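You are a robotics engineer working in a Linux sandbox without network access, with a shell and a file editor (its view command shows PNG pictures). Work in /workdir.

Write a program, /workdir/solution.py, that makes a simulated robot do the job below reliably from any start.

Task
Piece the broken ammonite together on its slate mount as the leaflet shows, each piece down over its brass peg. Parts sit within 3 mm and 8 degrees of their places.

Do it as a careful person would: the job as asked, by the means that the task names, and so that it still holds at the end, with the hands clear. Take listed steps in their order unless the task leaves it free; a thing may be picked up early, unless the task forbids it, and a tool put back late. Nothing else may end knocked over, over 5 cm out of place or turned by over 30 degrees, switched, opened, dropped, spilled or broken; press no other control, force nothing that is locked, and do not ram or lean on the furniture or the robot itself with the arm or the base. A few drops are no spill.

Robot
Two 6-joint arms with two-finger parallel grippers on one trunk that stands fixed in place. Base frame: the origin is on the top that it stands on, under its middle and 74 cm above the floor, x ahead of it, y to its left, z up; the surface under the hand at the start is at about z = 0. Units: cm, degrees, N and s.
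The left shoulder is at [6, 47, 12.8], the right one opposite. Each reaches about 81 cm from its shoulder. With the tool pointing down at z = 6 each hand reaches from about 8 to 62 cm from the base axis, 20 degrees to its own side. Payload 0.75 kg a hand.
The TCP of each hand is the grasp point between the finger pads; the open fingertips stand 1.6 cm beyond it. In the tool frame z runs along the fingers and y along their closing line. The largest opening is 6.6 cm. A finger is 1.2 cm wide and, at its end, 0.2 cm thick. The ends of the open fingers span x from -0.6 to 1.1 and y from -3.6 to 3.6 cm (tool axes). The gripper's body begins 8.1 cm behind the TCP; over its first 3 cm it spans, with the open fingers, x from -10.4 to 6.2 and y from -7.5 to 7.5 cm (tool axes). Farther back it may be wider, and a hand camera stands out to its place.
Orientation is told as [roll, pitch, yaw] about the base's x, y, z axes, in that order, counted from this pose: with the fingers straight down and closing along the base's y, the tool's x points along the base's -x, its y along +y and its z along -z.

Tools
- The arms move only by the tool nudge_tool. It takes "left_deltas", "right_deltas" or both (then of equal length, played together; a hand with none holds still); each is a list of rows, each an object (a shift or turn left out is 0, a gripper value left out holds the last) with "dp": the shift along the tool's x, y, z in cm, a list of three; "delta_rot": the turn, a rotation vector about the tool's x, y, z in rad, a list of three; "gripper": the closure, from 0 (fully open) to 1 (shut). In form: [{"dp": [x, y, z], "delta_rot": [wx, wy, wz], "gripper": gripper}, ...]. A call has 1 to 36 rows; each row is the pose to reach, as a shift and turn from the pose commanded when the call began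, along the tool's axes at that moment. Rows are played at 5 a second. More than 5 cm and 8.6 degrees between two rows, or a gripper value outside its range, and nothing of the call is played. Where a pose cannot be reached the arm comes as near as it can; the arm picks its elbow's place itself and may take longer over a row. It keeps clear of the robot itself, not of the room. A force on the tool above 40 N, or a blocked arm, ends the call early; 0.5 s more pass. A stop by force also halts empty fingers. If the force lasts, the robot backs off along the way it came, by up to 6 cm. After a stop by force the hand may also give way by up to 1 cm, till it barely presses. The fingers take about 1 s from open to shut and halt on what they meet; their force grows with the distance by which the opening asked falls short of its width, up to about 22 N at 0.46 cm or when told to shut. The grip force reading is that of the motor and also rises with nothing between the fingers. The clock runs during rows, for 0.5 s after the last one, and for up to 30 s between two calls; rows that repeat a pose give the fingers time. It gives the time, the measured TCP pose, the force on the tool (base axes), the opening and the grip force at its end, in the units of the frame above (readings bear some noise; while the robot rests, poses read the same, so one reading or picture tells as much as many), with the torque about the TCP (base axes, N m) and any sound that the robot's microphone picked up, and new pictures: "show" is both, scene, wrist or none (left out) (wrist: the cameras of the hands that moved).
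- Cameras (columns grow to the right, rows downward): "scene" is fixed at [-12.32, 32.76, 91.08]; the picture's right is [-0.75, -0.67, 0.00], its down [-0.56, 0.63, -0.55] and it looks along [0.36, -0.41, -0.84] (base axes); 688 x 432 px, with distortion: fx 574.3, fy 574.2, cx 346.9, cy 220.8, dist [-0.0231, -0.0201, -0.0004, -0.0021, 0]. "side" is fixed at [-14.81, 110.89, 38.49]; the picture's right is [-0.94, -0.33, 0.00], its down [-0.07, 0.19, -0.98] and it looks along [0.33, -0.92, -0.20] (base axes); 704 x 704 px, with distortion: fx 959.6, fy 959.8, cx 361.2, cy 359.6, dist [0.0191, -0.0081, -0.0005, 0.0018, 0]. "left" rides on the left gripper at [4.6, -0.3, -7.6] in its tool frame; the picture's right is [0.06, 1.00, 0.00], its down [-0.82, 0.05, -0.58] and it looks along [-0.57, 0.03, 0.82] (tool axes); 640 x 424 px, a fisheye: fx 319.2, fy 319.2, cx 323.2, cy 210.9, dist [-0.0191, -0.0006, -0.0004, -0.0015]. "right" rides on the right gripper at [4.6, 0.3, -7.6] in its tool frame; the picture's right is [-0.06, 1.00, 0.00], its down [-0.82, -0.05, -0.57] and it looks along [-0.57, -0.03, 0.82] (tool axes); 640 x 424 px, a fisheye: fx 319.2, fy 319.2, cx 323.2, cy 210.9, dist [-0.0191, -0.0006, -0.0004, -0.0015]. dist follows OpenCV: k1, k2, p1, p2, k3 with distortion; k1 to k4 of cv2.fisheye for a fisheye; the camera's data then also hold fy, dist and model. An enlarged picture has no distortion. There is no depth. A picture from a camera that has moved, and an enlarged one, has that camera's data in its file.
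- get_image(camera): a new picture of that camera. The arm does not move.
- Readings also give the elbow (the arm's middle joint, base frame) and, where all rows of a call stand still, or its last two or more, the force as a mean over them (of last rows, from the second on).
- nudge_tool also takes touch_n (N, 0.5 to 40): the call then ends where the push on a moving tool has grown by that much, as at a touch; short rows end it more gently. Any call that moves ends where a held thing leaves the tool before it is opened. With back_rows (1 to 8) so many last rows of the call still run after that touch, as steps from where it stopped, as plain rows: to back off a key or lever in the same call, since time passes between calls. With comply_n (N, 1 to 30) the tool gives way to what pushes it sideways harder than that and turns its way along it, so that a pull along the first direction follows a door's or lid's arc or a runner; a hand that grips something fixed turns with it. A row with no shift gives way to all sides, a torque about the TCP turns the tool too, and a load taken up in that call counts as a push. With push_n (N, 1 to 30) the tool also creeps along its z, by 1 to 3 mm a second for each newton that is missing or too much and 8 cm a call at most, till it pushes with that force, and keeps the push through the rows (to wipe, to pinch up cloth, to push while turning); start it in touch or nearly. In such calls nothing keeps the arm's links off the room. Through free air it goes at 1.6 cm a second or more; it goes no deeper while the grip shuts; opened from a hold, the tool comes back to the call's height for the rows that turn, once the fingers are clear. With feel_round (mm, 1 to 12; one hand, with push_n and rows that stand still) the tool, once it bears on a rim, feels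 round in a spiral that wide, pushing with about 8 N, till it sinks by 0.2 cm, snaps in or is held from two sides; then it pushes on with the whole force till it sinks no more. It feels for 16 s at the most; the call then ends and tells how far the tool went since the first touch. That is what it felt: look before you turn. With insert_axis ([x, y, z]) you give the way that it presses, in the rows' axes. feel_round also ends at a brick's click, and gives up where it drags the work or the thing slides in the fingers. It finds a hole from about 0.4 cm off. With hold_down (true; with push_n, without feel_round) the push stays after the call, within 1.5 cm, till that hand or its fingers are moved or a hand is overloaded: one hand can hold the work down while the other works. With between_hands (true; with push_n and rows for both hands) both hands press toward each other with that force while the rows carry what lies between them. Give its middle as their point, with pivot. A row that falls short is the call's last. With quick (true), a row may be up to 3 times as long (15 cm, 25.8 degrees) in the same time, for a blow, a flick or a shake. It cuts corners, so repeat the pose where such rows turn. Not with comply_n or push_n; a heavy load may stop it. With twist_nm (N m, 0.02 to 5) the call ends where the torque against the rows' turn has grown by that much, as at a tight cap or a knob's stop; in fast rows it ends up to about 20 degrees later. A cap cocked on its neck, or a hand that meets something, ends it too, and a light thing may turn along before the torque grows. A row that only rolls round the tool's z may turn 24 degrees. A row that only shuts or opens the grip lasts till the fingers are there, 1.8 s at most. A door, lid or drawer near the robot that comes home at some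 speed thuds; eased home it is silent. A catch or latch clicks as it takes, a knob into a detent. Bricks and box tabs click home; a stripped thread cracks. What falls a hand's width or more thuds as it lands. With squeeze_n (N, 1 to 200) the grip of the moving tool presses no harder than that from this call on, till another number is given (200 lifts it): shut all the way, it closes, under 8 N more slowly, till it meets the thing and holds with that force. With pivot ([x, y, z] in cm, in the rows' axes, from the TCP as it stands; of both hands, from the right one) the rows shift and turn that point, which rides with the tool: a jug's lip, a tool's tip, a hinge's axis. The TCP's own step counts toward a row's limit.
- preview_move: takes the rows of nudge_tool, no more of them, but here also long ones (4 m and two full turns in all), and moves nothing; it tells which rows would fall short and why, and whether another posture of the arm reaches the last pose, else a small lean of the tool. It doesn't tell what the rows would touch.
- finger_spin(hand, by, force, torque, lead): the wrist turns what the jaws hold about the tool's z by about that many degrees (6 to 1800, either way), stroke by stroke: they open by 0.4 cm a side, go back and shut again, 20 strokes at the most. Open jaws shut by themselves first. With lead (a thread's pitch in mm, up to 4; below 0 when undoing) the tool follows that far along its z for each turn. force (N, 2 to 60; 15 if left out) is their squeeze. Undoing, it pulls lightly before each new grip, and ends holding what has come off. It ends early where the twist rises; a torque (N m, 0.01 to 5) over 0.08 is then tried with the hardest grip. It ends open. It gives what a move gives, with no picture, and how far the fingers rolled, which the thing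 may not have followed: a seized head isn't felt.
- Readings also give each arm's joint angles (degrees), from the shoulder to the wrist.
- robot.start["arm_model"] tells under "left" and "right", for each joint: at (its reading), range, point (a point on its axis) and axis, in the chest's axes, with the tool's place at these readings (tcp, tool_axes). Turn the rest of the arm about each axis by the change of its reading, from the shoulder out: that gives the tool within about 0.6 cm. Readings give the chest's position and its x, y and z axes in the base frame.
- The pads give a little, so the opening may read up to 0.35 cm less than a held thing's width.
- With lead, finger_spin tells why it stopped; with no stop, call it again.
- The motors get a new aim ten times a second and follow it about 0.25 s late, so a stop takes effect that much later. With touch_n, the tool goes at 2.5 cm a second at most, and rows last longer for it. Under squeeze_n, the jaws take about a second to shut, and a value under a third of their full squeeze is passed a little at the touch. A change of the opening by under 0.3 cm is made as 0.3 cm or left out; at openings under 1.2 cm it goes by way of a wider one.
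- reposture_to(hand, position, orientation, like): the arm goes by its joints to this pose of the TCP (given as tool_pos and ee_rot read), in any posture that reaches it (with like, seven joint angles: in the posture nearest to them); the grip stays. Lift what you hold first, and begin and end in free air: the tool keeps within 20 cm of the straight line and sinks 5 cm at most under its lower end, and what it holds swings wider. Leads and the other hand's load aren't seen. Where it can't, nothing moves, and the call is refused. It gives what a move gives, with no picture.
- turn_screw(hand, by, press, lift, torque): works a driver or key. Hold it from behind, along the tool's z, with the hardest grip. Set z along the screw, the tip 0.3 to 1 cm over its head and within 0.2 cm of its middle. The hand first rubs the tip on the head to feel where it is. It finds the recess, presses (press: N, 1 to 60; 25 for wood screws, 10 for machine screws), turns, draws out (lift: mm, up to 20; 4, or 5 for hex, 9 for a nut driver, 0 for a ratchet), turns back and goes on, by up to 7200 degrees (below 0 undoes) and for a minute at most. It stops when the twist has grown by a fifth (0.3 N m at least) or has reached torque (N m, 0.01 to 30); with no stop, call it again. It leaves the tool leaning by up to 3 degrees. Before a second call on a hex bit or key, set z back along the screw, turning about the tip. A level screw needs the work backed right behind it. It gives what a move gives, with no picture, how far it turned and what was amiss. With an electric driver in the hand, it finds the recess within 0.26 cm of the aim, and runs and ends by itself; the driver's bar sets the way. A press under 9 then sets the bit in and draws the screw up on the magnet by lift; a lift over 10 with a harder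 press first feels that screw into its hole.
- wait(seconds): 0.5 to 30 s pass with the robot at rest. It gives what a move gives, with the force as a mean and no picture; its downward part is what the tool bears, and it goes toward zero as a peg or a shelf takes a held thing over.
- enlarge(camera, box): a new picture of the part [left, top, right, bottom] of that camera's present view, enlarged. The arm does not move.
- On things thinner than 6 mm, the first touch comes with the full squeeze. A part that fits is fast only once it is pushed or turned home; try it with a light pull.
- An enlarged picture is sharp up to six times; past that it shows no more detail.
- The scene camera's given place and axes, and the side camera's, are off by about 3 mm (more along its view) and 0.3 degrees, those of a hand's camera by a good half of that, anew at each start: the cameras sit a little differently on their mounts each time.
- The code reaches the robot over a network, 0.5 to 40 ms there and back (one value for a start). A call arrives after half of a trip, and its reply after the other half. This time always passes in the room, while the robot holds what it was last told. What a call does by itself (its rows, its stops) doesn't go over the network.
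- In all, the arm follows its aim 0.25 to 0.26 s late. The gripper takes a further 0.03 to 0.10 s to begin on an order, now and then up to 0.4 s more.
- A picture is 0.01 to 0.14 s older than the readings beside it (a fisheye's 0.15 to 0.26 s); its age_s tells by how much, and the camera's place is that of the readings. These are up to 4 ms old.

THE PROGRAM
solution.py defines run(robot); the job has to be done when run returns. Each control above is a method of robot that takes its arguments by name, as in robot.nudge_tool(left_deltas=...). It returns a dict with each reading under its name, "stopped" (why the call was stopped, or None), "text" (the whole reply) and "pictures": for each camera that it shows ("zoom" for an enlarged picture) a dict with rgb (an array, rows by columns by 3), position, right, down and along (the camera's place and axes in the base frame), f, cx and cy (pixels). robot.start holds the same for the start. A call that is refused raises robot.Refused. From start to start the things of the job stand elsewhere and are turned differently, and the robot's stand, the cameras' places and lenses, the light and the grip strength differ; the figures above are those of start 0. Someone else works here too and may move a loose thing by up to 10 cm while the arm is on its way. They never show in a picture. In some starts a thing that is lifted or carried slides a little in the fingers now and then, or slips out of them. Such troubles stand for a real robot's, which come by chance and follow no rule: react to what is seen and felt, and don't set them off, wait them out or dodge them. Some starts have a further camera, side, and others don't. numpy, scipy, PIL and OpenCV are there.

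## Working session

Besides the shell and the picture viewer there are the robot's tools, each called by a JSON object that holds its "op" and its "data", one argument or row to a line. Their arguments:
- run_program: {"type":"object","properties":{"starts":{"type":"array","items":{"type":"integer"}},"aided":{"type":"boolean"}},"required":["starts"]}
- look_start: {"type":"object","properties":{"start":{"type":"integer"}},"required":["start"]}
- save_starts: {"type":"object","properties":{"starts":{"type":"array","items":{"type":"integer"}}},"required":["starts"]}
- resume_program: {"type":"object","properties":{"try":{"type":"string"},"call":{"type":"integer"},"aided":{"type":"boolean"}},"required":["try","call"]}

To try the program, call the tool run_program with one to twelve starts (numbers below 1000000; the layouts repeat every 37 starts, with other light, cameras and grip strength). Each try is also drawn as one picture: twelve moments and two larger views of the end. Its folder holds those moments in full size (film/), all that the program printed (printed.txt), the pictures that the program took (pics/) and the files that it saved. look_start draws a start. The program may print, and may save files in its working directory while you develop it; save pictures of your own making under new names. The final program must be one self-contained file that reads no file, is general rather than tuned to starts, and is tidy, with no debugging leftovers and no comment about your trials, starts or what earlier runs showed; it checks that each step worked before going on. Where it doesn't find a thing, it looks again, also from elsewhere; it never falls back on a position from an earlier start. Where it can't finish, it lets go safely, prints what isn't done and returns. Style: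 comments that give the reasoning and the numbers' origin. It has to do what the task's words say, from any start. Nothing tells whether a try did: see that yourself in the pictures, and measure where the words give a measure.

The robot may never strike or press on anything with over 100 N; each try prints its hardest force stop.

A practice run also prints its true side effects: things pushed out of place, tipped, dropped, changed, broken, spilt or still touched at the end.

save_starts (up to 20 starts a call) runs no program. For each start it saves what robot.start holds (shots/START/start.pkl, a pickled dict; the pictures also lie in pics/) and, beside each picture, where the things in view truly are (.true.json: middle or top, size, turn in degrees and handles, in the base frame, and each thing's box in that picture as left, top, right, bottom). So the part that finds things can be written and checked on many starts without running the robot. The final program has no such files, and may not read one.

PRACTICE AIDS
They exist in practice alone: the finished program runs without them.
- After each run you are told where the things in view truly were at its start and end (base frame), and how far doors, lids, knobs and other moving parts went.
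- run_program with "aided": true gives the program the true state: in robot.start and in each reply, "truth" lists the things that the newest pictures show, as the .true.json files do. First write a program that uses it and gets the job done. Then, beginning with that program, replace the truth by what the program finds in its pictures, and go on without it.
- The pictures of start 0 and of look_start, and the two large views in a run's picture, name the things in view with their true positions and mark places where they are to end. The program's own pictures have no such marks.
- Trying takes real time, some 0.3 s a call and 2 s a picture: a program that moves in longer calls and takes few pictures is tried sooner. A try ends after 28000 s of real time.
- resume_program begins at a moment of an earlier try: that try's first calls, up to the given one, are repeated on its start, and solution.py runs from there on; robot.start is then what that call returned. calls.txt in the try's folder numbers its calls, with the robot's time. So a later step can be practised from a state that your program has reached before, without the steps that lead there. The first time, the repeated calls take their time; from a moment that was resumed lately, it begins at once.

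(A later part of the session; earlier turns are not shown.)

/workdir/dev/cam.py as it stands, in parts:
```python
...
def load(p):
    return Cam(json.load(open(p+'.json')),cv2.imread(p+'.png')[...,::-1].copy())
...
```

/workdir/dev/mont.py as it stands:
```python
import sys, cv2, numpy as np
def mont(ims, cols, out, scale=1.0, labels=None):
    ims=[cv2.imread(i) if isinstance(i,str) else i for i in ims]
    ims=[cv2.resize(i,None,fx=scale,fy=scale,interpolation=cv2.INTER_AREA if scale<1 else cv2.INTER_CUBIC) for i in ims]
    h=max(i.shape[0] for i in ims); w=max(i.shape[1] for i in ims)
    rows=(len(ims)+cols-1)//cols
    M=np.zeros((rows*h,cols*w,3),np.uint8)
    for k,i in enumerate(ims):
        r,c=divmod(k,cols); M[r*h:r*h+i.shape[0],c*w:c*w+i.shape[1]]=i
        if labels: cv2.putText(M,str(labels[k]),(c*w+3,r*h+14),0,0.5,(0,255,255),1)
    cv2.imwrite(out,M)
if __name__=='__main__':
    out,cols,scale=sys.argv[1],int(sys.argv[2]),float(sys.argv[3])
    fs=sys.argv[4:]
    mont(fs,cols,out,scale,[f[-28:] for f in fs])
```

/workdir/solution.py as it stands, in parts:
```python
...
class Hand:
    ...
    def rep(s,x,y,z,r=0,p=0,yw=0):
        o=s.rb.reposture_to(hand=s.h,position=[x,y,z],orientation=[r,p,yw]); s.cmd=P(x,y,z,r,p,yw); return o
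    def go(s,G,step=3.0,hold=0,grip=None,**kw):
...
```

```bash
cd /workdir; mkdir -p src
cat > src/a_model.py <<'E'
"""Piece the broken ammonite together on its slate mount, smallest piece first (as the leaflet says).

A socket finds its peg only from about 2 mm off, while the arms' readings are wrong by millimetres
and degrees.  So the white outlines on the mount serve as a calibration target for both arms, and
each piece is steered by the hand's camera, which sees the held piece and the outlines at once.

Units are cm and radians.  Poses are 4 x 4 matrices, in the base frame unless named otherwise.
"""
import itertools
import math

import cv2
import numpy as np
from scipy.ndimage import gaussian_filter1d
from scipy.optimize import least_squares
from scipy.spatial import cKDTree
from scipy.spatial.transform import Rotation

DEG = math.pi / 180


# --------------------------------------------------------------------------------------- poses

def shift(x=0.0, y=0.0, z=0.0):
    pose = np.eye(4)
    pose[:3, 3] = x, y, z
    return pose


def turn(x=0.0, y=0.0, z=0.0):
    """The pose of a rotation vector."""
    pose = np.eye(4)
    pose[:3, :3] = cv2.Rodrigues(np.array([x, y, z], float))[0]
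    return pose


def from_twist(twist):
    return shift(*twist[:3]) @ turn(*twist[3:6])


def to_twist(pose):
    return np.r_[pose[:3, 3], Rotation.from_matrix(pose[:3, :3]).as_rotvec()]


def inv(pose):
    return np.linalg.inv(pose)


def apply(pose, points):
    return points @ pose[:3, :3].T + pose[:3, 3]


def level_pose(x, y, z, yaw):
    return shift(x, y, z) @ turn(z=yaw)


def yaw_of(pose):
    return math.atan2(pose[1, 0], pose[0, 0])


def tilt_of(pose):
    return math.acos(np.clip(pose[2, 2], -1, 1))


def norm(vectors):
    return np.linalg.norm(vectors, axis=-1)


def perpendicular(vectors):
    return np.c_[-vectors[:, 1], vectors[:, 0]] / (norm(vectors)[:, None] + 1e-12)


# ------------------------------------------------------------------------- shapes of the things
# All figures were measured in enlarged pictures.  The mount's frame lies in the middle of the
# slate's top, x along its long side, with the brass label at -x, -y.  The shell is a logarithmic
# spiral; its angle is counted from the break at the fixed core, and a break comes every 52 degrees.

SLATE_HALF, SLATE_TOP, BOARD_TOP = np.array([13.5, 12.0]), 1.5, 0.8
LABEL = np.array([[-12.9, -11.4, 0], [-7.1, -11.4, 0], [-7.1, -9.8, 0], [-12.9, -9.8, 0]])
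PEG_HEIGHT = 0.8
PIECES, SECTOR, CORE_START = 9, 52 * DEG, -490 * DEG
POLE = level_pose(-1.54, 1.47, 0, -134 * DEG)
BREAK_GAP = 0.05        # each broken face stands back this far from the break's middle
RIBS_PER_TURN, RIB_PHASE, RIB_DEPTH = 48, 0.0, 0.045


def whorl(angle):
    """Radius of the shell's centre line (it grows 2.1 times a turn) and half the shell's width."""
    radius = 4.0 * 2.1 ** (angle / (2 * math.pi))
    return radius, 0.18 * radius + 0.3


def polar(angle, radius, z=0.0):
    """Points in the mount's frame from the spiral's coordinates."""
    x, y, z = np.broadcast_arrays(radius * np.cos(angle), radius * np.sin(angle), z)
    return apply(POLE, np.stack([x, y, z], -1))


def shell(start, end, count):
    """Rings of surface points: a ribbed superellipse, cut flat where it rests on the slate."""
    power, middle, upright = 3.25, 0.86, 1.0
    angle = np.linspace(start + BREAK_GAP / whorl(start)[0], end - BREAK_GAP / whorl(end)[0], count)
    angle = angle[:, None]
    radius, half = whorl(angle)
    rib = 1 + RIB_DEPTH * np.cos(RIBS_PER_TURN * angle + RIB_PHASE)
    sunk = middle / (upright * rib)
    below = np.arctan2(sunk, (1 - sunk ** power) ** (1 / power))
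    around = -below + (math.pi + 2 * below) * np.linspace(0, 1, 31)
    reach = rib * (abs(np.cos(around)) ** power + abs(np.sin(around)) ** power) ** (-1 / power)
    return polar(angle, radius + half * reach * np.cos(around),
                 half * (middle + upright * reach * np.sin(around)))


def seat_pose(k):
    """A piece's own frame on the mount: at its socket's mouth, x to its thick end, y inward."""
    angle = (k + 0.5) * SECTOR
    return POLE @ turn(z=angle) @ shift(whorl(angle)[0]) @ turn(z=90 * DEG)


def outline_samples():
    """Points on the white outlines, with the lines' directions and widths (breaks are double)."""
    points, ahead, widths = [], [], []
    for k in range(PIECES):
        angle = (k + np.linspace(0.1, 0.9, 10 + k)) * SECTOR
        for side in (-1, 1):
            for store, at in ((points, angle), (ahead, angle + 1e-3)):
                radius, half = whorl(at)
                store.append(polar(at, radius + side * half))
            widths += [0.08] * len(angle)
    for k in range(PIECES + 1):
        radius, half = whorl(k * SECTOR)
        single = (k == 0) - (k == PIECES)
        angle = k * SECTOR + single * BREAK_GAP / radius
        radii = radius + half * np.linspace(-0.75, 0.75, 7 + k)
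        points.append(polar(angle, radii))
        ahead.append(polar(angle, radii + 0.01))
        widths += [0.08 if single else 0.22] * len(radii)
    along = np.vstack(ahead) - np.vstack(points)
    return np.vstack(points), along / norm(along)[:, None], np.array(widths)


def box(low, high):
    """A box as two rings of corners."""
    return np.array(list(itertools.product(*zip(low, high))), float).reshape(2, 4, 3)


SEAT = [seat_pose(k) for k in range(PIECES)]
SHAPE = [apply(inv(SEAT[k]), shell(k * SECTOR, (k + 1) * SECTOR, 57)) for k in range(PIECES)]
ROUGH = [rings[[0, 10, 22, 34, 46, 56], ::3] for rings in SHAPE]
HALF_WIDTH = [whorl((k + 0.5) * SECTOR)[1] for k in range(PIECES)]
HEIGHT = [rings[..., 2].max() for rings in SHAPE]
CORE = shell(CORE_START, 0, 60)[:, ::3]
PEGS = [apply(seat, box([-0.62, -0.22, 0], [0.62, 0.22, PEG_HEIGHT])) for seat in SEAT]
LINE_POINTS, LINE_ALONG, LINE_WIDTH = outline_samples()

# A finger as rings in the tool frame, its pad in the plane y = 0 (traced in the hand's pictures).
FINGER = np.array([[[x0, 0, z], [x1, 0, z], [x1, thick, z], [x0, thick, z]] for z, x0, x1, thick in
                   [(1.6, -0.3, 0.8, 0.2), (-3.0, -2.6, 1.3, 2.2), (-6.0, -3.5, 1.5, 2.6),
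                    (-8.0, -3.5, 2.0, 4.5)]])


def fingers(opening):
    return [(FINGER + [0, opening / 2, 0]) * [1, side, 1] for side in (1, -1)]


E
cat > src/b_vision.py <<'E'
# -------------------------------------------------------------------------------------- seeing

class View:
    """A picture with its camera.  `clear` marks the pixels that nothing known is covering."""

    def __init__(self, picture):
        self.rgb = picture["rgb"].astype(np.float32)
        self.focal = np.array([picture["f"], picture.get("fy", picture["f"])])
        self.centre = np.array([picture["cx"], picture["cy"]])
        self.model, self.dist = picture.get("model"), picture.get("dist")
        axes = np.array([picture["right"], picture["down"], picture["along"]]).T
        self.pose = shift(*picture["position"]) @ turn(*Rotation.from_matrix(axes).as_rotvec())
        self.clear = np.zeros(self.rgb.shape[:2], bool)
        self.clear[4:-4, 4:-4] = True
        if self.model == "fisheye":     # its corners are black
            rows, columns = np.indices(self.clear.shape)
            radius = np.hypot(columns - self.centre[0], rows - self.centre[1])
            self.clear &= radius < 0.52 * self.clear.shape[1]
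        # Colour shares do not change with shading.  Warmth is about 0.14 on the shell, over 0.25
        # on its broken faces and on wood, and about 0 on slate, felt, the table and the fingers.
        red, green, blue = cv2.split(cv2.GaussianBlur(self.rgb, (0, 0), 0.8))
        total = red + green + blue + 30
        self.warmth, self.greenness = (red - blue) / total, (green - red) / total

    def project(self, points):
        x, y, z = np.moveaxis((points - self.pose[:3, 3]) @ self.pose[:3, :3], -1, 0)
        if self.model == "fisheye":
            off_axis = np.hypot(x, y) + 1e-9
            angle = np.minimum(np.arctan2(off_axis, z), 1.55)   # the polynomial folds back beyond
            scale = angle * np.polyval(np.r_[self.dist[::-1], 1], angle ** 2) / off_axis
        else:
            scale = 1 / np.maximum(z, 0.1)
        x, y = x * scale, y * scale
        if self.model == "radial":
            k1, k2, p1, p2, k3 = self.dist
            r2 = np.minimum(x * x + y * y, 1.5)
            gain = 1 + r2 * (k1 + r2 * (k2 + r2 * k3))
            x, y = (x * gain + 2 * p1 * x * y + p2 * (r2 + 2 * x * x),
                    y * gain + 2 * p2 * x * y + p1 * (r2 + 2 * y * y))
        return np.stack([x, y], -1) * self.focal + self.centre

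    def cover(self, bodies, margin=0):
        """The pixels that bodies (each given as rings) cover, widened by a margin in pixels."""
        mask = np.zeros(self.clear.shape, np.uint8)
        for rings in bodies:
            fill_rings(mask, self.project(rings))
        return cv2.dilate(mask, disc(margin)) > 0


def disc(radius):
    return cv2.getStructuringElement(cv2.MORPH_ELLIPSE, (2 * radius + 1, 2 * radius + 1))


def fill_rings(mask, pixels):
    fixed = np.round(np.clip(pixels, -5000, 5000) * 16).astype(np.int32)
    for i in range(len(fixed) - 1):
        cv2.fillConvexPoly(mask, cv2.convexHull(fixed[i:i + 2].reshape(-1, 2)), 1, cv2.LINE_8, 4)


def sample(image, pixels, method=cv2.INTER_LINEAR):
    pixels = pixels.astype(np.float32)
    return cv2.remap(image, pixels[..., 0], pixels[..., 1], method, borderMode=cv2.BORDER_REPLICATE)


def inside(mask, pixels):
    column, row = np.moveaxis(np.round(pixels).astype(int), -1, 0)
    within = (column >= 0) & (row >= 0) & (column < mask.shape[1]) & (row < mask.shape[0])
    return within & mask[row * within, column * within]


def best_peaks(response, offsets, window):
    """Place and strength of the best peak in each row; near peaks count for more than far ones."""
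    left, middle, right = response[:, :-2], response[:, 1:-1], response[:, 2:]
    offsets = np.broadcast_to(offsets, response.shape)
    nearness = np.exp(-(offsets[:, 1:-1] / window) ** 2) * (abs(offsets[:, 1:-1]) <= window)
    merit = np.where((middle >= left) & (middle > right), middle * nearness, 0)
    at = np.arange(len(merit)), merit.argmax(1)
    between = 0.5 * (left[at] - right[at]) / np.minimum(left[at] - 2 * middle[at] + right[at], -1e-9)
    place = offsets[:, 1:-1][at] + np.clip(between, -1, 1) * (offsets[:, 1] - offsets[:, 0])
    return place, np.where(merit[at] > 0, middle[at], 0)


def pixel_slopes(view, pose, points, normals):
    """How far the points move along their normals (pixels) for a small twist of their pose."""
    here = view.project(apply(pose, points))
    moved = np.array([apply(pose @ from_twist(step), points) for step in 1e-4 * np.eye(6)])
    return ((view.project(moved) - here) * normals).sum(-1).T / 1e-4


def robust_step(slopes, misses, scale, drift, spread):
    """The twist that best removes the misses, with the information that the misses hold.

    Misses beyond `scale` pixels lose their weight.  `drift` is the twist from the expected pose
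    to the present one, `spread` the standard deviation of each of its six parts.
    """
    step, prior = np.zeros(6), np.diag(np.asarray(spread, float) ** -2)
    for _ in range(4):
        weights = 1 / (scale ** 2 + (misses - slopes @ step) ** 2)
        information = slopes.T @ (slopes * weights[:, None])
        step = np.linalg.solve(information + prior, slopes.T @ (weights * misses) - prior @ drift)
    return step, information


def spread_of(cm, degrees):
    return np.r_[np.broadcast_to(cm, 3), np.broadcast_to(degrees, 3) * DEG]


def mount_bodies(mount, seated):
    """All that stands on the slate: the core, the pegs and the first `seated` pieces."""
    bodies = [CORE] + PEGS[seated:] + [apply(SEAT[k], ROUGH[k]) for k in range(seated)]
    return [apply(mount, rings) for rings in bodies]


class MountFit:
    """The mount's pose, fitted to the white outlines in one view.

    The pose may differ from the guess by about `spread`, taken about the point `anchor`.
    """

    def __init__(self, view, guess, seated, anchor, spread, windows=(8, 5, 3, 2)):
        self.anchor = shift(*anchor)
        local = inv(self.anchor) @ guess
        points, ahead = apply(local, LINE_POINTS), apply(local, LINE_POINTS + 0.01 * LINE_ALONG)
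        whiteness = view.rgb.min(2)
        pose, self.hits, self.share, self.information = self.anchor, 0, 0.0, np.zeros((6, 6))
        for window in windows:
            free = view.clear & ~view.cover(mount_bodies(pose @ local, seated), 3)
            pixels = view.project(apply(pose, points))
            seen = inside(free, pixels)
            self.expected = int(seen.sum())
            if self.expected < 5:
                self.hits, self.share = 0, 0.0
                break
            pixels = pixels[seen]
            along = view.project(apply(pose, ahead[seen])) - pixels
            normals = perpendicular(along)
            # Profiles across the lines are sampled at a quarter of each line's width.
            stride = np.maximum(0.5, 25 * norm(along) * LINE_WIDTH[seen])
            offsets = stride[:, None] * np.arange(-2 * window - 8, 2 * window + 9)
            profiles = sample(whiteness, pixels[:, None] + offsets[..., None] * normals[:, None])
            ridges = gaussian_filter1d(profiles, 1.6, 1) - gaussian_filter1d(profiles, 3.6, 1)
            misses, strength = best_peaks(ridges, offsets, window)
            warmth = sample(view.warmth, (pixels + misses[:, None] * normals)[None])[0]
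            found = (strength > 3) & (warmth < 0.08)
            slopes = pixel_slopes(view, pose, points[seen][found], normals[found])
            step, self.information = robust_step(slopes, misses[found], window / 5,
                                                 to_twist(inv(self.anchor) @ pose), spread)
            pose = pose @ from_twist(step)
            self.hits = int((abs(misses[found] - slopes @ step) < 0.8).sum())
            self.share = self.hits / self.expected
        self.pose = pose @ local
        self.good = self.hits >= 20 and self.share > 0.75


def find_mount(view, seated, spread):
    """Search a whole view for the outlines, at every turn.  Gives a good MountFit or None."""
    cell, corner, half = 0.25, np.array([-5.0, -55.0]), 56
    grid = np.stack(np.meshgrid(np.arange(300), np.arange(440)), -1) * cell + corner
    pixels = view.project(np.dstack([grid, np.full(grid.shape[:2], SLATE_TOP)]))
    thin = cv2.morphologyEx(view.rgb.min(2), cv2.MORPH_TOPHAT, disc(4))
    warm = view.warmth > 0.07
    lines = np.clip(thin / 40 - 0.3, 0, 1) * (cv2.dilate(warm.astype(np.uint8), disc(1)) == 0)
    clear = inside(view.clear, pixels)
    lines = sample(cv2.GaussianBlur(lines, (0, 0), 1), pixels) * clear
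    lines = cv2.GaussianBlur(lines, (0, 0), 1.2) - cv2.GaussianBlur(lines, (0, 0), 4)
    warm = sample(warm.astype(np.float32), pixels) * clear
    # The warm core has to stand inside the outlines; that rules out the leaflet's many lines.
    near_core = cv2.blur(warm, (45, 45))[half:-half, half:-half] > 0.05
    free = cKDTree(np.vstack([b.reshape(-1, 3) for b in mount_bodies(np.eye(4), seated)]))
    bare = LINE_POINTS[free.query(LINE_POINTS)[0] > 0.9] if seated else LINE_POINTS
    candidates = []
    for yaw in np.arange(0, 360, 5) * DEG:
        pattern = np.zeros((2 * half + 1, 2 * half + 1), np.float32)
        columns, rows = np.round(apply(turn(z=yaw), bare)[:, :2].T / cell + half).astype(int)
        pattern[rows, columns] = 1
        match = cv2.matchTemplate(lines, pattern, cv2.TM_CCORR) * near_core
        _, score, _, place = cv2.minMaxLoc(match)
        candidates.append((score, yaw, *((np.array(place) + half) * cell + corner)))
    fits = [MountFit(view, level_pose(x, y, SLATE_TOP, yaw), seated, (x, y, SLATE_TOP), spread,
                     (12, 12, 8, 8, 5, 3, 2)) for _, yaw, x, y in sorted(candidates)[-14:]]
    return max((fit for fit in fits if fit.good), key=lambda fit: fit.hits * fit.share, default=None)


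def contour_samples(view, k, pose):
    """Where a piece's edges should show: pixels, outward normals, points on the piece, and
    which of them lie on its silhouette (the others are the rims of its broken faces)."""
    rings = SHAPE[k]
    pixels = view.project(apply(pose, rings))
    origin = pixels.min((0, 1)) - 2
    size = (pixels.max((0, 1)) + 2 - origin).max()
    zoom = min(5, 700 / size)
    mask = np.zeros((int(size * zoom) + 2,) * 2, np.uint8)
    fill_rings(mask, (pixels - origin) * zoom)
    border = max(cv2.findContours(mask, cv2.RETR_EXTERNAL, cv2.CHAIN_APPROX_NONE)[0], key=len)
    border, stride = border[:, 0].astype(float), max(1, int(2.5 * zoom))
    normals = perpendicular(gaussian_filter1d(border, 4, 0, order=1, mode="wrap")[::stride])
    edge = gaussian_filter1d(border, 2, 0, mode="wrap")[::stride] / zoom + origin
    points = rings.reshape(-1, 3)[cKDTree(pixels.reshape(-1, 2)).query(edge)[1]]
    silhouette, outer = cKDTree(edge), len(edge)
    eye = apply(inv(pose), view.pose[:3, 3])
    for end, outward in ((0, -1), (-1, 1)):
        facing = outward * np.cross(rings[end, -1] - rings[end, 0], [0, 0, 1])
        if facing @ (eye - rings[end, 0]) > 0:
            apart = silhouette.query(pixels[end, 1:-1])[0] > 5
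            edge = np.r_[edge, pixels[end, 1:-1][apart]]
            normals = np.r_[normals, perpendicular(pixels[end, 2:] - pixels[end, :-2])[apart]]
            points = np.r_[points, rings[end, 1:-1][apart]]
    seen = inside(view.clear, edge)
    return edge[seen], normals[seen], points[seen], (np.arange(len(edge)) < outer)[seen]


def edge_misses(view, edge, normals, outer, window):
    """How far along its normal each edge really lies, and whether one was found."""
    offsets = np.arange(-window - 3, window + 3.01, 0.5)
    across = edge[:, None] + offsets[:, None] * normals[:, None]
    if window > 3:      # from afar only the end of the warm colour is safe; ribs would mislead
        warmth = np.clip(sample(view.warmth, across), 0.01, 0.09)
        misses, strength = best_peaks(-gaussian_filter1d(warmth, 2, 1, order=1), offsets, window)
        return misses, outer & (strength > 0.004)
    slope = gaussian_filter1d(sample(view.rgb, across, cv2.INTER_CUBIC), 1.5, 1, order=1)
    contrast = np.sqrt((slope ** 2).mean(2) + 2 * (slope[..., 0] - slope[..., 2]) ** 2)
    misses, strength = best_peaks(contrast, offsets, window)
    return misses, strength > 2


def fit_piece(views, k, pose, spread, expected=None, windows=(10, 7, 5, 3, 2, 2)):
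    """Fit piece k to its edges in the views.  Gives its pose and the share of edges that match."""
    expected = pose if expected is None else expected
    share = 0.0
    for window in windows:
        slopes, misses, count = [np.zeros((0, 6))], [np.zeros(0)], 0
        for view in views:
            edge, normals, points, outer = contour_samples(view, k, pose)
            if len(edge):
                miss, found = edge_misses(view, edge, normals, outer, window)
                slopes.append(pixel_slopes(view, pose, points[found], normals[found]))
                misses.append(miss[found])
                count += len(edge)
        if count < 20:
            return pose, 0.0
        slopes, misses = np.vstack(slopes), np.concatenate(misses)
        step, _ = robust_step(slopes, misses, window / 3, to_twist(inv(expected) @ pose), spread)
        pose = pose @ from_twist(step)
        share = (abs(misses - slopes @ step) < 0.9).sum() / count
    return pose, share


E
cat > dev/lib.py <<'E'
import glob, json, pickle, sys, os, time
for _f in sorted(glob.glob('/workdir/src/[a-z]_*.py')): exec(compile(open(_f).read(),_f,'exec'))
from mont import mont
np.set_printoptions(precision=2,suppress=True,linewidth=190)
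def loadv(p):
    p=p[:-4] if p.endswith('.png') else p
    d=json.load(open(p+'.json')); d['rgb']=cv2.imread(p+'.png')[...,::-1].copy()
    if 'dist' in d: d['dist']=np.array(d['dist'])
    return View(d)
def truth(i,cam='scene'): return json.load(open(f'/workdir/shots/{i}/pics/000_{cam}.true.json'))['things']
def bgr(v): return v.rgb[...,::-1].astype(np.uint8).copy()
def drawp(v,k,pose,size=400,pad=15):
    C=contour_samples(v,k,pose)[0]; A=v.project(apply(pose,SHAPE[k])).reshape(-1,2); lo=np.clip(A.min(0)-pad,0,[600,400]).astype(int); hi=np.maximum((A.max(0)+pad).astype(int),lo+20)
    f=size/(hi-lo).max(); im=cv2.resize(bgr(v)[lo[1]:hi[1],lo[0]:hi[0]],None,fx=f,fy=f,interpolation=cv2.INTER_CUBIC)
    for a in C: cv2.circle(im,tuple(map(int,((a-lo+.5)*f).round())),1,(255,0,255),-1)
    return im
E
cd dev; cat > /tmp/a.py <<'E'
import sys; sys.path.insert(0,'/workdir/dev')
from lib import *
E=[]
for i in range(40):
    m=[t for t in truth(i) if t['name']=='slate mount'][0]; M=level_pose(*m['centre'][:2],1.5,m['yaw']*DEG); o=f'{i}'
    for c in ('scene','right'):
        v=loadv(f'../shots/{i}/pics/000_{c}'); t=time.time()
        if c!='scene':
            s=pickle.load(open(f'../shots/{i}/start.pkl','rb')); Tl=shift(*s[c+'_tool_pos'])@turn(*Rotation.from_euler('xyz',s[c+'_ee_rot'],degrees=True).as_rotvec())@turn(y=math.pi)
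            v.clear&=~v.cover([apply(Tl,f) for f in fingers(6.6)],5)
            if i in(0,3,6,9,12,16,20,23,28):
                im=bgr(v); cs=cv2.findContours(v.clear.astype(np.uint8),cv2.RETR_LIST,1)[0]; cv2.drawContours(im,cs,-1,(0,0,255)); E.append(im)
        f=find_mount(v,0,spread_of([3,3,1],[.3,.3,20]) if c=='scene' else spread_of(3,[5,5,20]))
        if f: d=to_twist(inv(M)@f.pose); o+=f' | {f.hits} {f.share:.2f} {d[:3].round(1)} {(d[3:]/DEG).round(1)}'
        else: o+=' | none'
    print(o)
print(time.time()-t); mont(E,3,'v/a.png',.8)
E
python3 /tmp/a.py
```

```text
0 | 297 1.00 [-0.3  0.1  0.5] [0.1 0.1 0.1] | 276 1.00 [ 0.8  0.2 -0.2] [ 1.2 -1.8  5. ]
1 | 227 0.97 [0.1 0.5 0.2] [ 0.  -0.1  0.2] | 279 0.99 [ 0.8  1.1 -0.3] [ 2.4 -2.3  1.8]
2 | 281 0.99 [-0.2  0.3 -0.3] [ 0.1  0.1 -0.2] | 258 1.00 [ 0.6 -0.1  0.2] [-1.6 -0.4 -1.1]
3 | 275 1.00 [-0.4  1.   0.5] [ 0.4 -0.   0. ] | 289 1.00 [-0.5 -0.5 -0. ] [-2.4  1.8 -4.8]
4 | 265 0.99 [-0.5  0.5  0.2] [0.3 0.2 0.1] | none
5 | 267 0.99 [ 0.3 -0.  -0.1] [0.2 0.1 0.3] | 232 1.00 [ 0.2 -0.7  0.1] [-0.9 -0.3  2.1]
6 | 252 0.99 [ 0.8 -0.4 -0.3] [-0.1 -0.1 -0.1] | 332 1.00 [ 0.5  0.9 -0.8] [ 1.  -1.5  1.3]
7 | 277 1.00 [-0.4 -0.3 -0.3] [-0.1  0.2  0.4] | 356 1.00 [ 1.4  0.1 -0.2] [-0.3 -2.3  2.9]
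8 | none | 243 0.99 [-0.3 -0.9  0.4] [-1.  1. -0.]
9 | none | 238 0.98 [ 0.6  1.  -0.5] [ 2.4 -2.1 -0.8]
10 | 159 0.75 [ 0.4 -0.6  0.5] [-0.1 -0.3  0.3] | 176 1.00 [-0.5 -1.6  0.3] [-1.6  1.6 -3.5]
11 | 290 1.00 [ 0.2  0.5 -0.4] [0.  0.  0.3] | 344 1.00 [ 0.1 -0.   0.2] [-0.2 -0.1 -1.5]
12 | none | 288 1.00 [-0.7 -2.4  0.2] [-5.6  3.1 -4.5]
13 | 216 0.98 [ 0.1 -0.1  0.1] [ 0.1  0.  -0.3] | 217 1.00 [-1.  -0.7  0.1] [-0.1  3.5 -2.6]
14 | 180 0.91 [-0.8 -0.6  0.4] [0.2 0.1 0.5] | 297 0.98 [-0.7  0.4 -0. ] [2.1 0.8 1.7]
15 | none | 356 1.00 [ 2.6 -0.7  0.1] [-3.5 -5.8  3.4]
16 | none | 221 1.00 [-1.1 -1.1 -0.2] [-0.4  2.7  1.9]
17 | 299 1.00 [-0.6  0.1  0. ] [0.1 0.3 0.4] | 351 1.00 [ 0.3 -0.1 -0.1] [-0.6 -0.1  0.9]
18 | 187 0.84 [0.3 1.2 0.2] [ 0.2 -0.1 -0.1] | 251 1.00 [-0.4  0.6 -0.2] [ 1.8 -0.2 -0.2]
19 | 218 0.96 [-0.5  0.1  0.5] [-0.1  0.2  0.1] | 278 0.99 [ 1.1  0.3 -0.1] [ 1.8 -2.5  5. ]
20 | 251 1.00 [ 0.  -0.3  0.5] [-0.2 -0.   0.4] | 313 1.00 [ 2.1  1.4 -0.4] [ 2.  -4.5 -2.4]
21 | 265 1.00 [ 0.2  0.  -0.1] [-0.1 -0.1  0.6] | 257 0.98 [-0.4 -0.2 -0.1] [-0.3  1.1 -0.3]
22 | 195 0.95 [0.1 1.3 0.4] [0.2 0.2 0. ] | 254 1.00 [ 1.4  1.3 -0.4] [ 1.9 -3.  -1. ]
23 | none | 289 0.95 [ 0.8  0.7 -0.5] [ 1.8 -1.9 -1.1]
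24 | 257 1.00 [-0.2  0.   0. ] [-0.1  0.1  0.5] | 240 1.00 [-0.7  0.6 -0.3] [ 1.8  0.2 -3.1]
25 | 271 1.00 [-0.4 -0.3  0.6] [-0.1  0.4  0.5] | 241 1.00 [-0.3 -1.4  0.3] [-3.8  2.6  0.1]
26 | 169 0.77 [-0.5  0.1  0.2] [ 0.  -0.   0.2] | 263 0.99 [0.3 0.  0.1] [ 0.4 -0.5  4. ]
27 | 278 1.00 [ 0.  -0.5  0.2] [-0.  -0.1  0.1] | 234 1.00 [-0.1 -0.2  0. ] [ 0.4 -0.2  1.7]
28 | 275 1.00 [ 0.3  0.1 -0.5] [ 0.  -0.  -0.1] | 154 1.00 [ 0.1  1.2 -0.5] [ 3.1 -1.4 -0.2]
29 | none | 265 1.00 [-1.5  0.1 -0.1] [1.8 2.2 2.9]
30 | 293 1.00 [-0.7 -0.   0.6] [0.1 0.3 0.5] | 321 1.00 [ 0.9  1.4 -0.8] [ 2.5 -2.5  0.7]
31 | 287 1.00 [-0.4 -0.1  0.8] [-0.  -0.2  0.7] | 306 0.99 [ 1.3  0.7 -0.5] [ 1.1 -3.2 -3.6]
32 | 293 1.00 [ 0.5 -0.7  0.5] [-0.1 -0.3  0.2] | 279 1.00 [ 0.2  0.6 -0.3] [ 1.6 -0.9 -0.2]
33 | 266 1.00 [0.2 0.1 0.6] [0.1 0.1 0.1] | none
34 | 274 1.00 [-0.4 -0.2 -0.1] [-0.  -0.1 -0.3] | 141 1.00 [ 0.4 -1.5  0.6] [-4.8  1.5  0.3]
35 | 205 0.99 [-0.4  0.   1.1] [-0.1  0.3  0.3] | none
36 | 243 0.98 [0.2 0.1 0.5] [ 0.  -0.2  0.7] | 214 1.00 [ 0.9  0.8 -0.1] [ 0.4 -2.4 -4.9]
37 | 171 0.92 [ 0.4 -0.3 -0.8] [-0.1 -0.2  0. ] | 285 1.00 [ 0.7  0.4 -0.3] [ 1.3 -1.5  4.8]
38 | 264 1.00 [ 0.  -0.7  0.1] [-0.4  0.   0.1] | 283 1.00 [ 0.7  0.9 -0.3] [ 2.4 -2.2  1.9]
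39 | none | 269 1.00 [ 0.6 -0.5  0.1] [-1.9 -0.2 -1.5]
0.4076344966888428
```

View /workdir/dev/v/a.png

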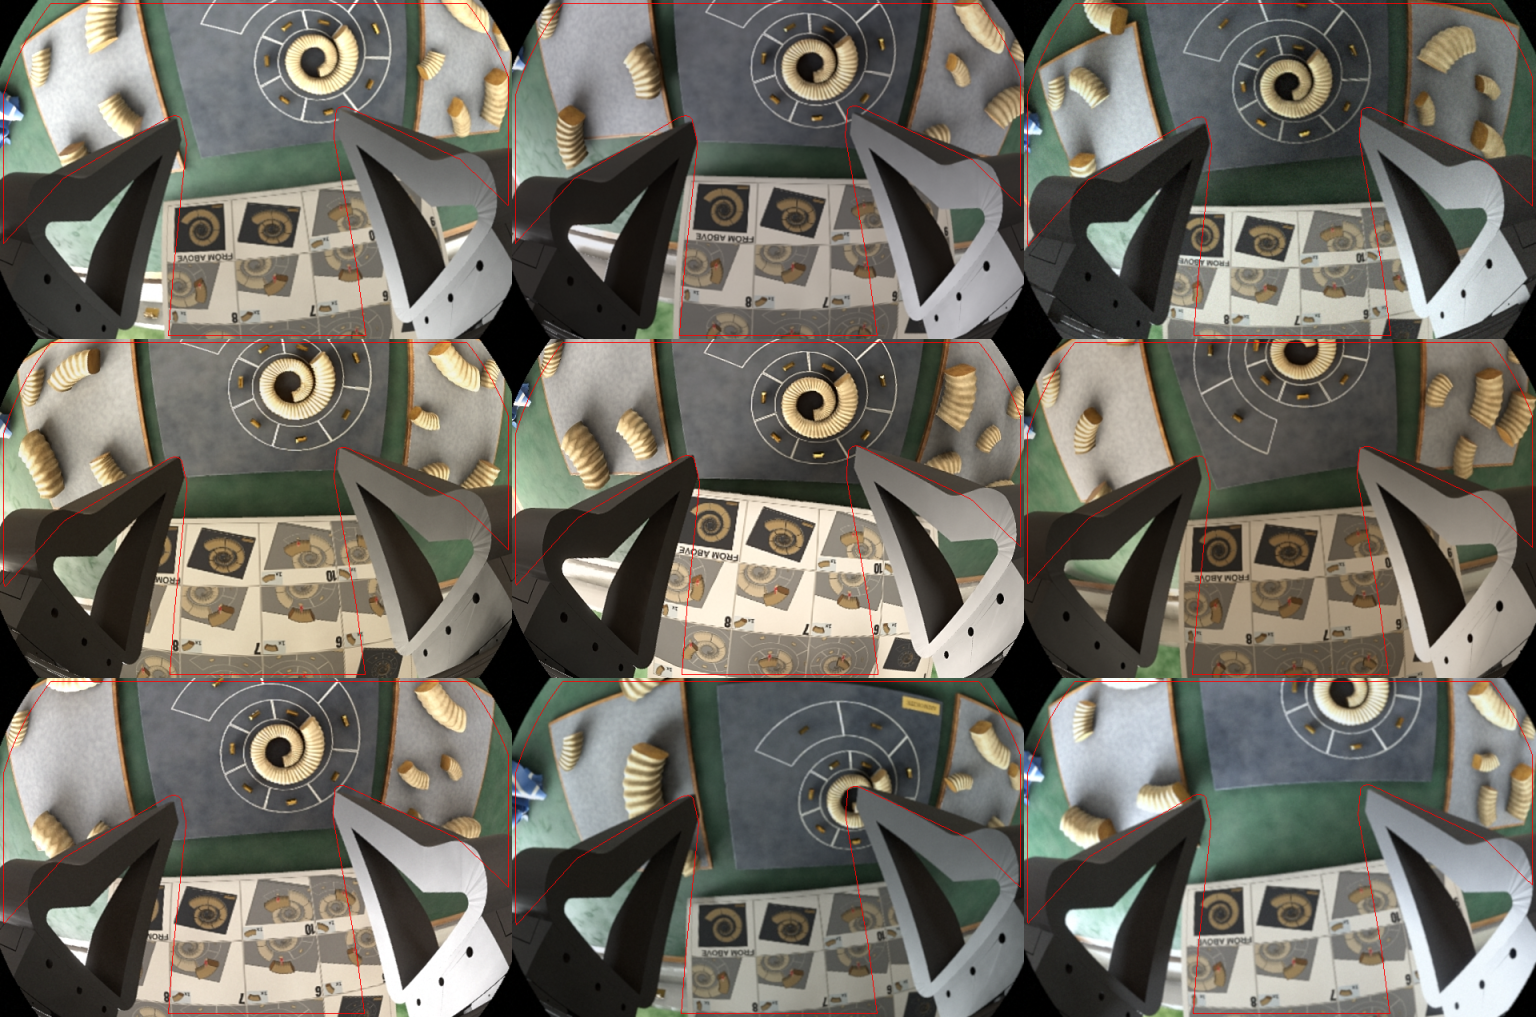

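```bash
cd /workdir; ls; ls src dev runs 2>/dev/null; cat src/a_model.py
```

```text
dev
pics
runs
shots
solution.py
src
start0
dev:
M2.npy
base.py
cam.py
fitm.pkl
fitm.py
fitp.py
fitp2.py
hdr.py
kin.py
lib.py
mont.py
v

runs:
003_start0
004_start0
005_start0

src:
a_model.py
b_vision.py
"""Piece the broken ammonite together on its slate mount, smallest piece first (as the leaflet says).

A socket finds its peg only from about 2 mm off, while the arms' readings are wrong by millimetres
and degrees.  So the white outlines on the mount serve as a calibration target for both arms, and
each piece is steered by the hand's camera, which sees the held piece and the outlines at once.

Units are cm and radians.  Poses are 4 x 4 matrices, in the base frame unless named otherwise.
"""
import itertools
import math

import cv2
import numpy as np
from scipy.ndimage import gaussian_filter1d
from scipy.optimize import least_squares
from scipy.spatial import cKDTree
from scipy.spatial.transform import Rotation

DEG = math.pi / 180


# --------------------------------------------------------------------------------------- poses

def shift(x=0.0, y=0.0, z=0.0):
    pose = np.eye(4)
    pose[:3, 3] = x, y, z
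    return pose


def turn(x=0.0, y=0.0, z=0.0):
    """The pose of a rotation vector."""
    pose = np.eye(4)
    pose[:3, :3] = cv2.Rodrigues(np.array([x, y, z], float))[0]
    return pose


def from_twist(twist):
    return shift(*twist[:3]) @ turn(*twist[3:6])


def to_twist(pose):
    return np.r_[pose[:3, 3], Rotation.from_matrix(pose[:3, :3]).as_rotvec()]


def inv(pose):
    return np.linalg.inv(pose)


def apply(pose, points):
    return points @ pose[:3, :3].T + pose[:3, 3]


def level_pose(x, y, z, yaw):
    return shift(x, y, z) @ turn(z=yaw)


def yaw_of(pose):
    return math.atan2(pose[1, 0], pose[0, 0])


def tilt_of(pose):
    return math.acos(np.clip(pose[2, 2], -1, 1))


def norm(vectors):
    return np.linalg.norm(vectors, axis=-1)


def perpendicular(vectors):
    return np.c_[-vectors[:, 1], vectors[:, 0]] / (norm(vectors)[:, None] + 1e-12)


# ------------------------------------------------------------------------- shapes of the things
# All figures were measured in enlarged pictures.  The mount's frame lies in the middle of the
# slate's top, x along its long side, with the brass label at -x, -y.  The shell is a logarithmic
# spiral; its angle is counted from the break at the fixed core, and a break comes every 52 degrees.

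SLATE_HALF, SLATE_TOP, BOARD_TOP = np.array([13.5, 12.0]), 1.5, 0.8
LABEL = np.array([[-12.9, -11.4, 0], [-7.1, -11.4, 0], [-7.1, -9.8, 0], [-12.9, -9.8, 0]])
PEG_HEIGHT = 0.8
PIECES, SECTOR, CORE_START = 9, 52 * DEG, -490 * DEG
POLE = level_pose(-1.54, 1.47, 0, -134 * DEG)
BREAK_GAP = 0.05        # each broken face stands back this far from the break's middle
RIBS_PER_TURN, RIB_PHASE, RIB_DEPTH = 48, 0.0, 0.045


def whorl(angle):
    """Radius of the shell's centre line (it grows 2.1 times a turn) and half the shell's width."""
    radius = 4.0 * 2.1 ** (angle / (2 * math.pi))
    return radius, 0.18 * radius + 0.3


def polar(angle, radius, z=0.0):
    """Points in the mount's frame from the spiral's coordinates."""
    x, y, z = np.broadcast_arrays(radius * np.cos(angle), radius * np.sin(angle), z)
    return apply(POLE, np.stack([x, y, z], -1))


def shell(start, end, count):
    """Rings of surface points: a ribbed superellipse, cut flat where it rests on the slate."""
    power, middle, upright = 3.25, 0.86, 1.0
    angle = np.linspace(start + BREAK_GAP / whorl(start)[0], end - BREAK_GAP / whorl(end)[0], count)
    angle = angle[:, None]
    radius, half = whorl(angle)
    rib = 1 + RIB_DEPTH * np.cos(RIBS_PER_TURN * angle + RIB_PHASE)
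    sunk = middle / (upright * rib)
    below = np.arctan2(sunk, (1 - sunk ** power) ** (1 / power))
    around = -below + (math.pi + 2 * below) * np.linspace(0, 1, 31)
    reach = rib * (abs(np.cos(around)) ** power + abs(np.sin(around)) ** power) ** (-1 / power)
    return polar(angle, radius + half * reach * np.cos(around),
                 half * (middle + upright * reach * np.sin(around)))


def seat_pose(k):
    """A piece's own frame on the mount: at its socket's mouth, x to its thick end, y inward."""
    angle = (k + 0.5) * SECTOR
    return POLE @ turn(z=angle) @ shift(whorl(angle)[0]) @ turn(z=90 * DEG)


def outline_samples():
    """Points on the white outlines, with the lines' directions and widths (breaks are double)."""
    points, ahead, widths = [], [], []
    for k in range(PIECES):
        angle = (k + np.linspace(0.1, 0.9, 10 + k)) * SECTOR
        for side in (-1, 1):
            for store, at in ((points, angle), (ahead, angle + 1e-3)):
                radius, half = whorl(at)
                store.append(polar(at, radius + side * half))
            widths += [0.08] * len(angle)
    for k in range(PIECES + 1):
        radius, half = whorl(k * SECTOR)
        single = (k == 0) - (k == PIECES)
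        angle = k * SECTOR + single * BREAK_GAP / radius
        radii = radius + half * np.linspace(-0.75, 0.75, 7 + k)
        points.append(polar(angle, radii))
        ahead.append(polar(angle, radii + 0.01))
        widths += [0.08 if single else 0.22] * len(radii)
    along = np.vstack(ahead) - np.vstack(points)
    return np.vstack(points), along / norm(along)[:, None], np.array(widths)


def box(low, high):
    """A box as two rings of corners."""
    return np.array(list(itertools.product(*zip(low, high))), float).reshape(2, 4, 3)


SEAT = [seat_pose(k) for k in range(PIECES)]
SHAPE = [apply(inv(SEAT[k]), shell(k * SECTOR, (k + 1) * SECTOR, 57)) for k in range(PIECES)]
ROUGH = [rings[[0, 10, 22, 34, 46, 56], ::3] for rings in SHAPE]
HALF_WIDTH = [whorl((k + 0.5) * SECTOR)[1] for k in range(PIECES)]
HEIGHT = [rings[..., 2].max() for rings in SHAPE]
CORE = shell(CORE_START, 0, 60)[:, ::3]
PEGS = [apply(seat, box([-0.62, -0.22, 0], [0.62, 0.22, PEG_HEIGHT])) for seat in SEAT]
LINE_POINTS, LINE_ALONG, LINE_WIDTH = outline_samples()

# A finger as rings in the tool frame, its pad in the plane y = 0 (traced in the hand's pictures).
FINGER = np.array([[[x0, 0, z], [x1, 0, z], [x1, thick, z], [x0, thick, z]] for z, x0, x1, thick in
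                   [(1.6, -0.3, 0.8, 0.2), (-3.0, -2.6, 1.3, 2.2), (-6.0, -3.5, 1.5, 2.6),
                    (-8.0, -3.5, 2.0, 4.5)]])


def fingers(opening):
    return [(FINGER + [0, opening / 2, 0]) * [1, side, 1] for side in (1, -1)]
```

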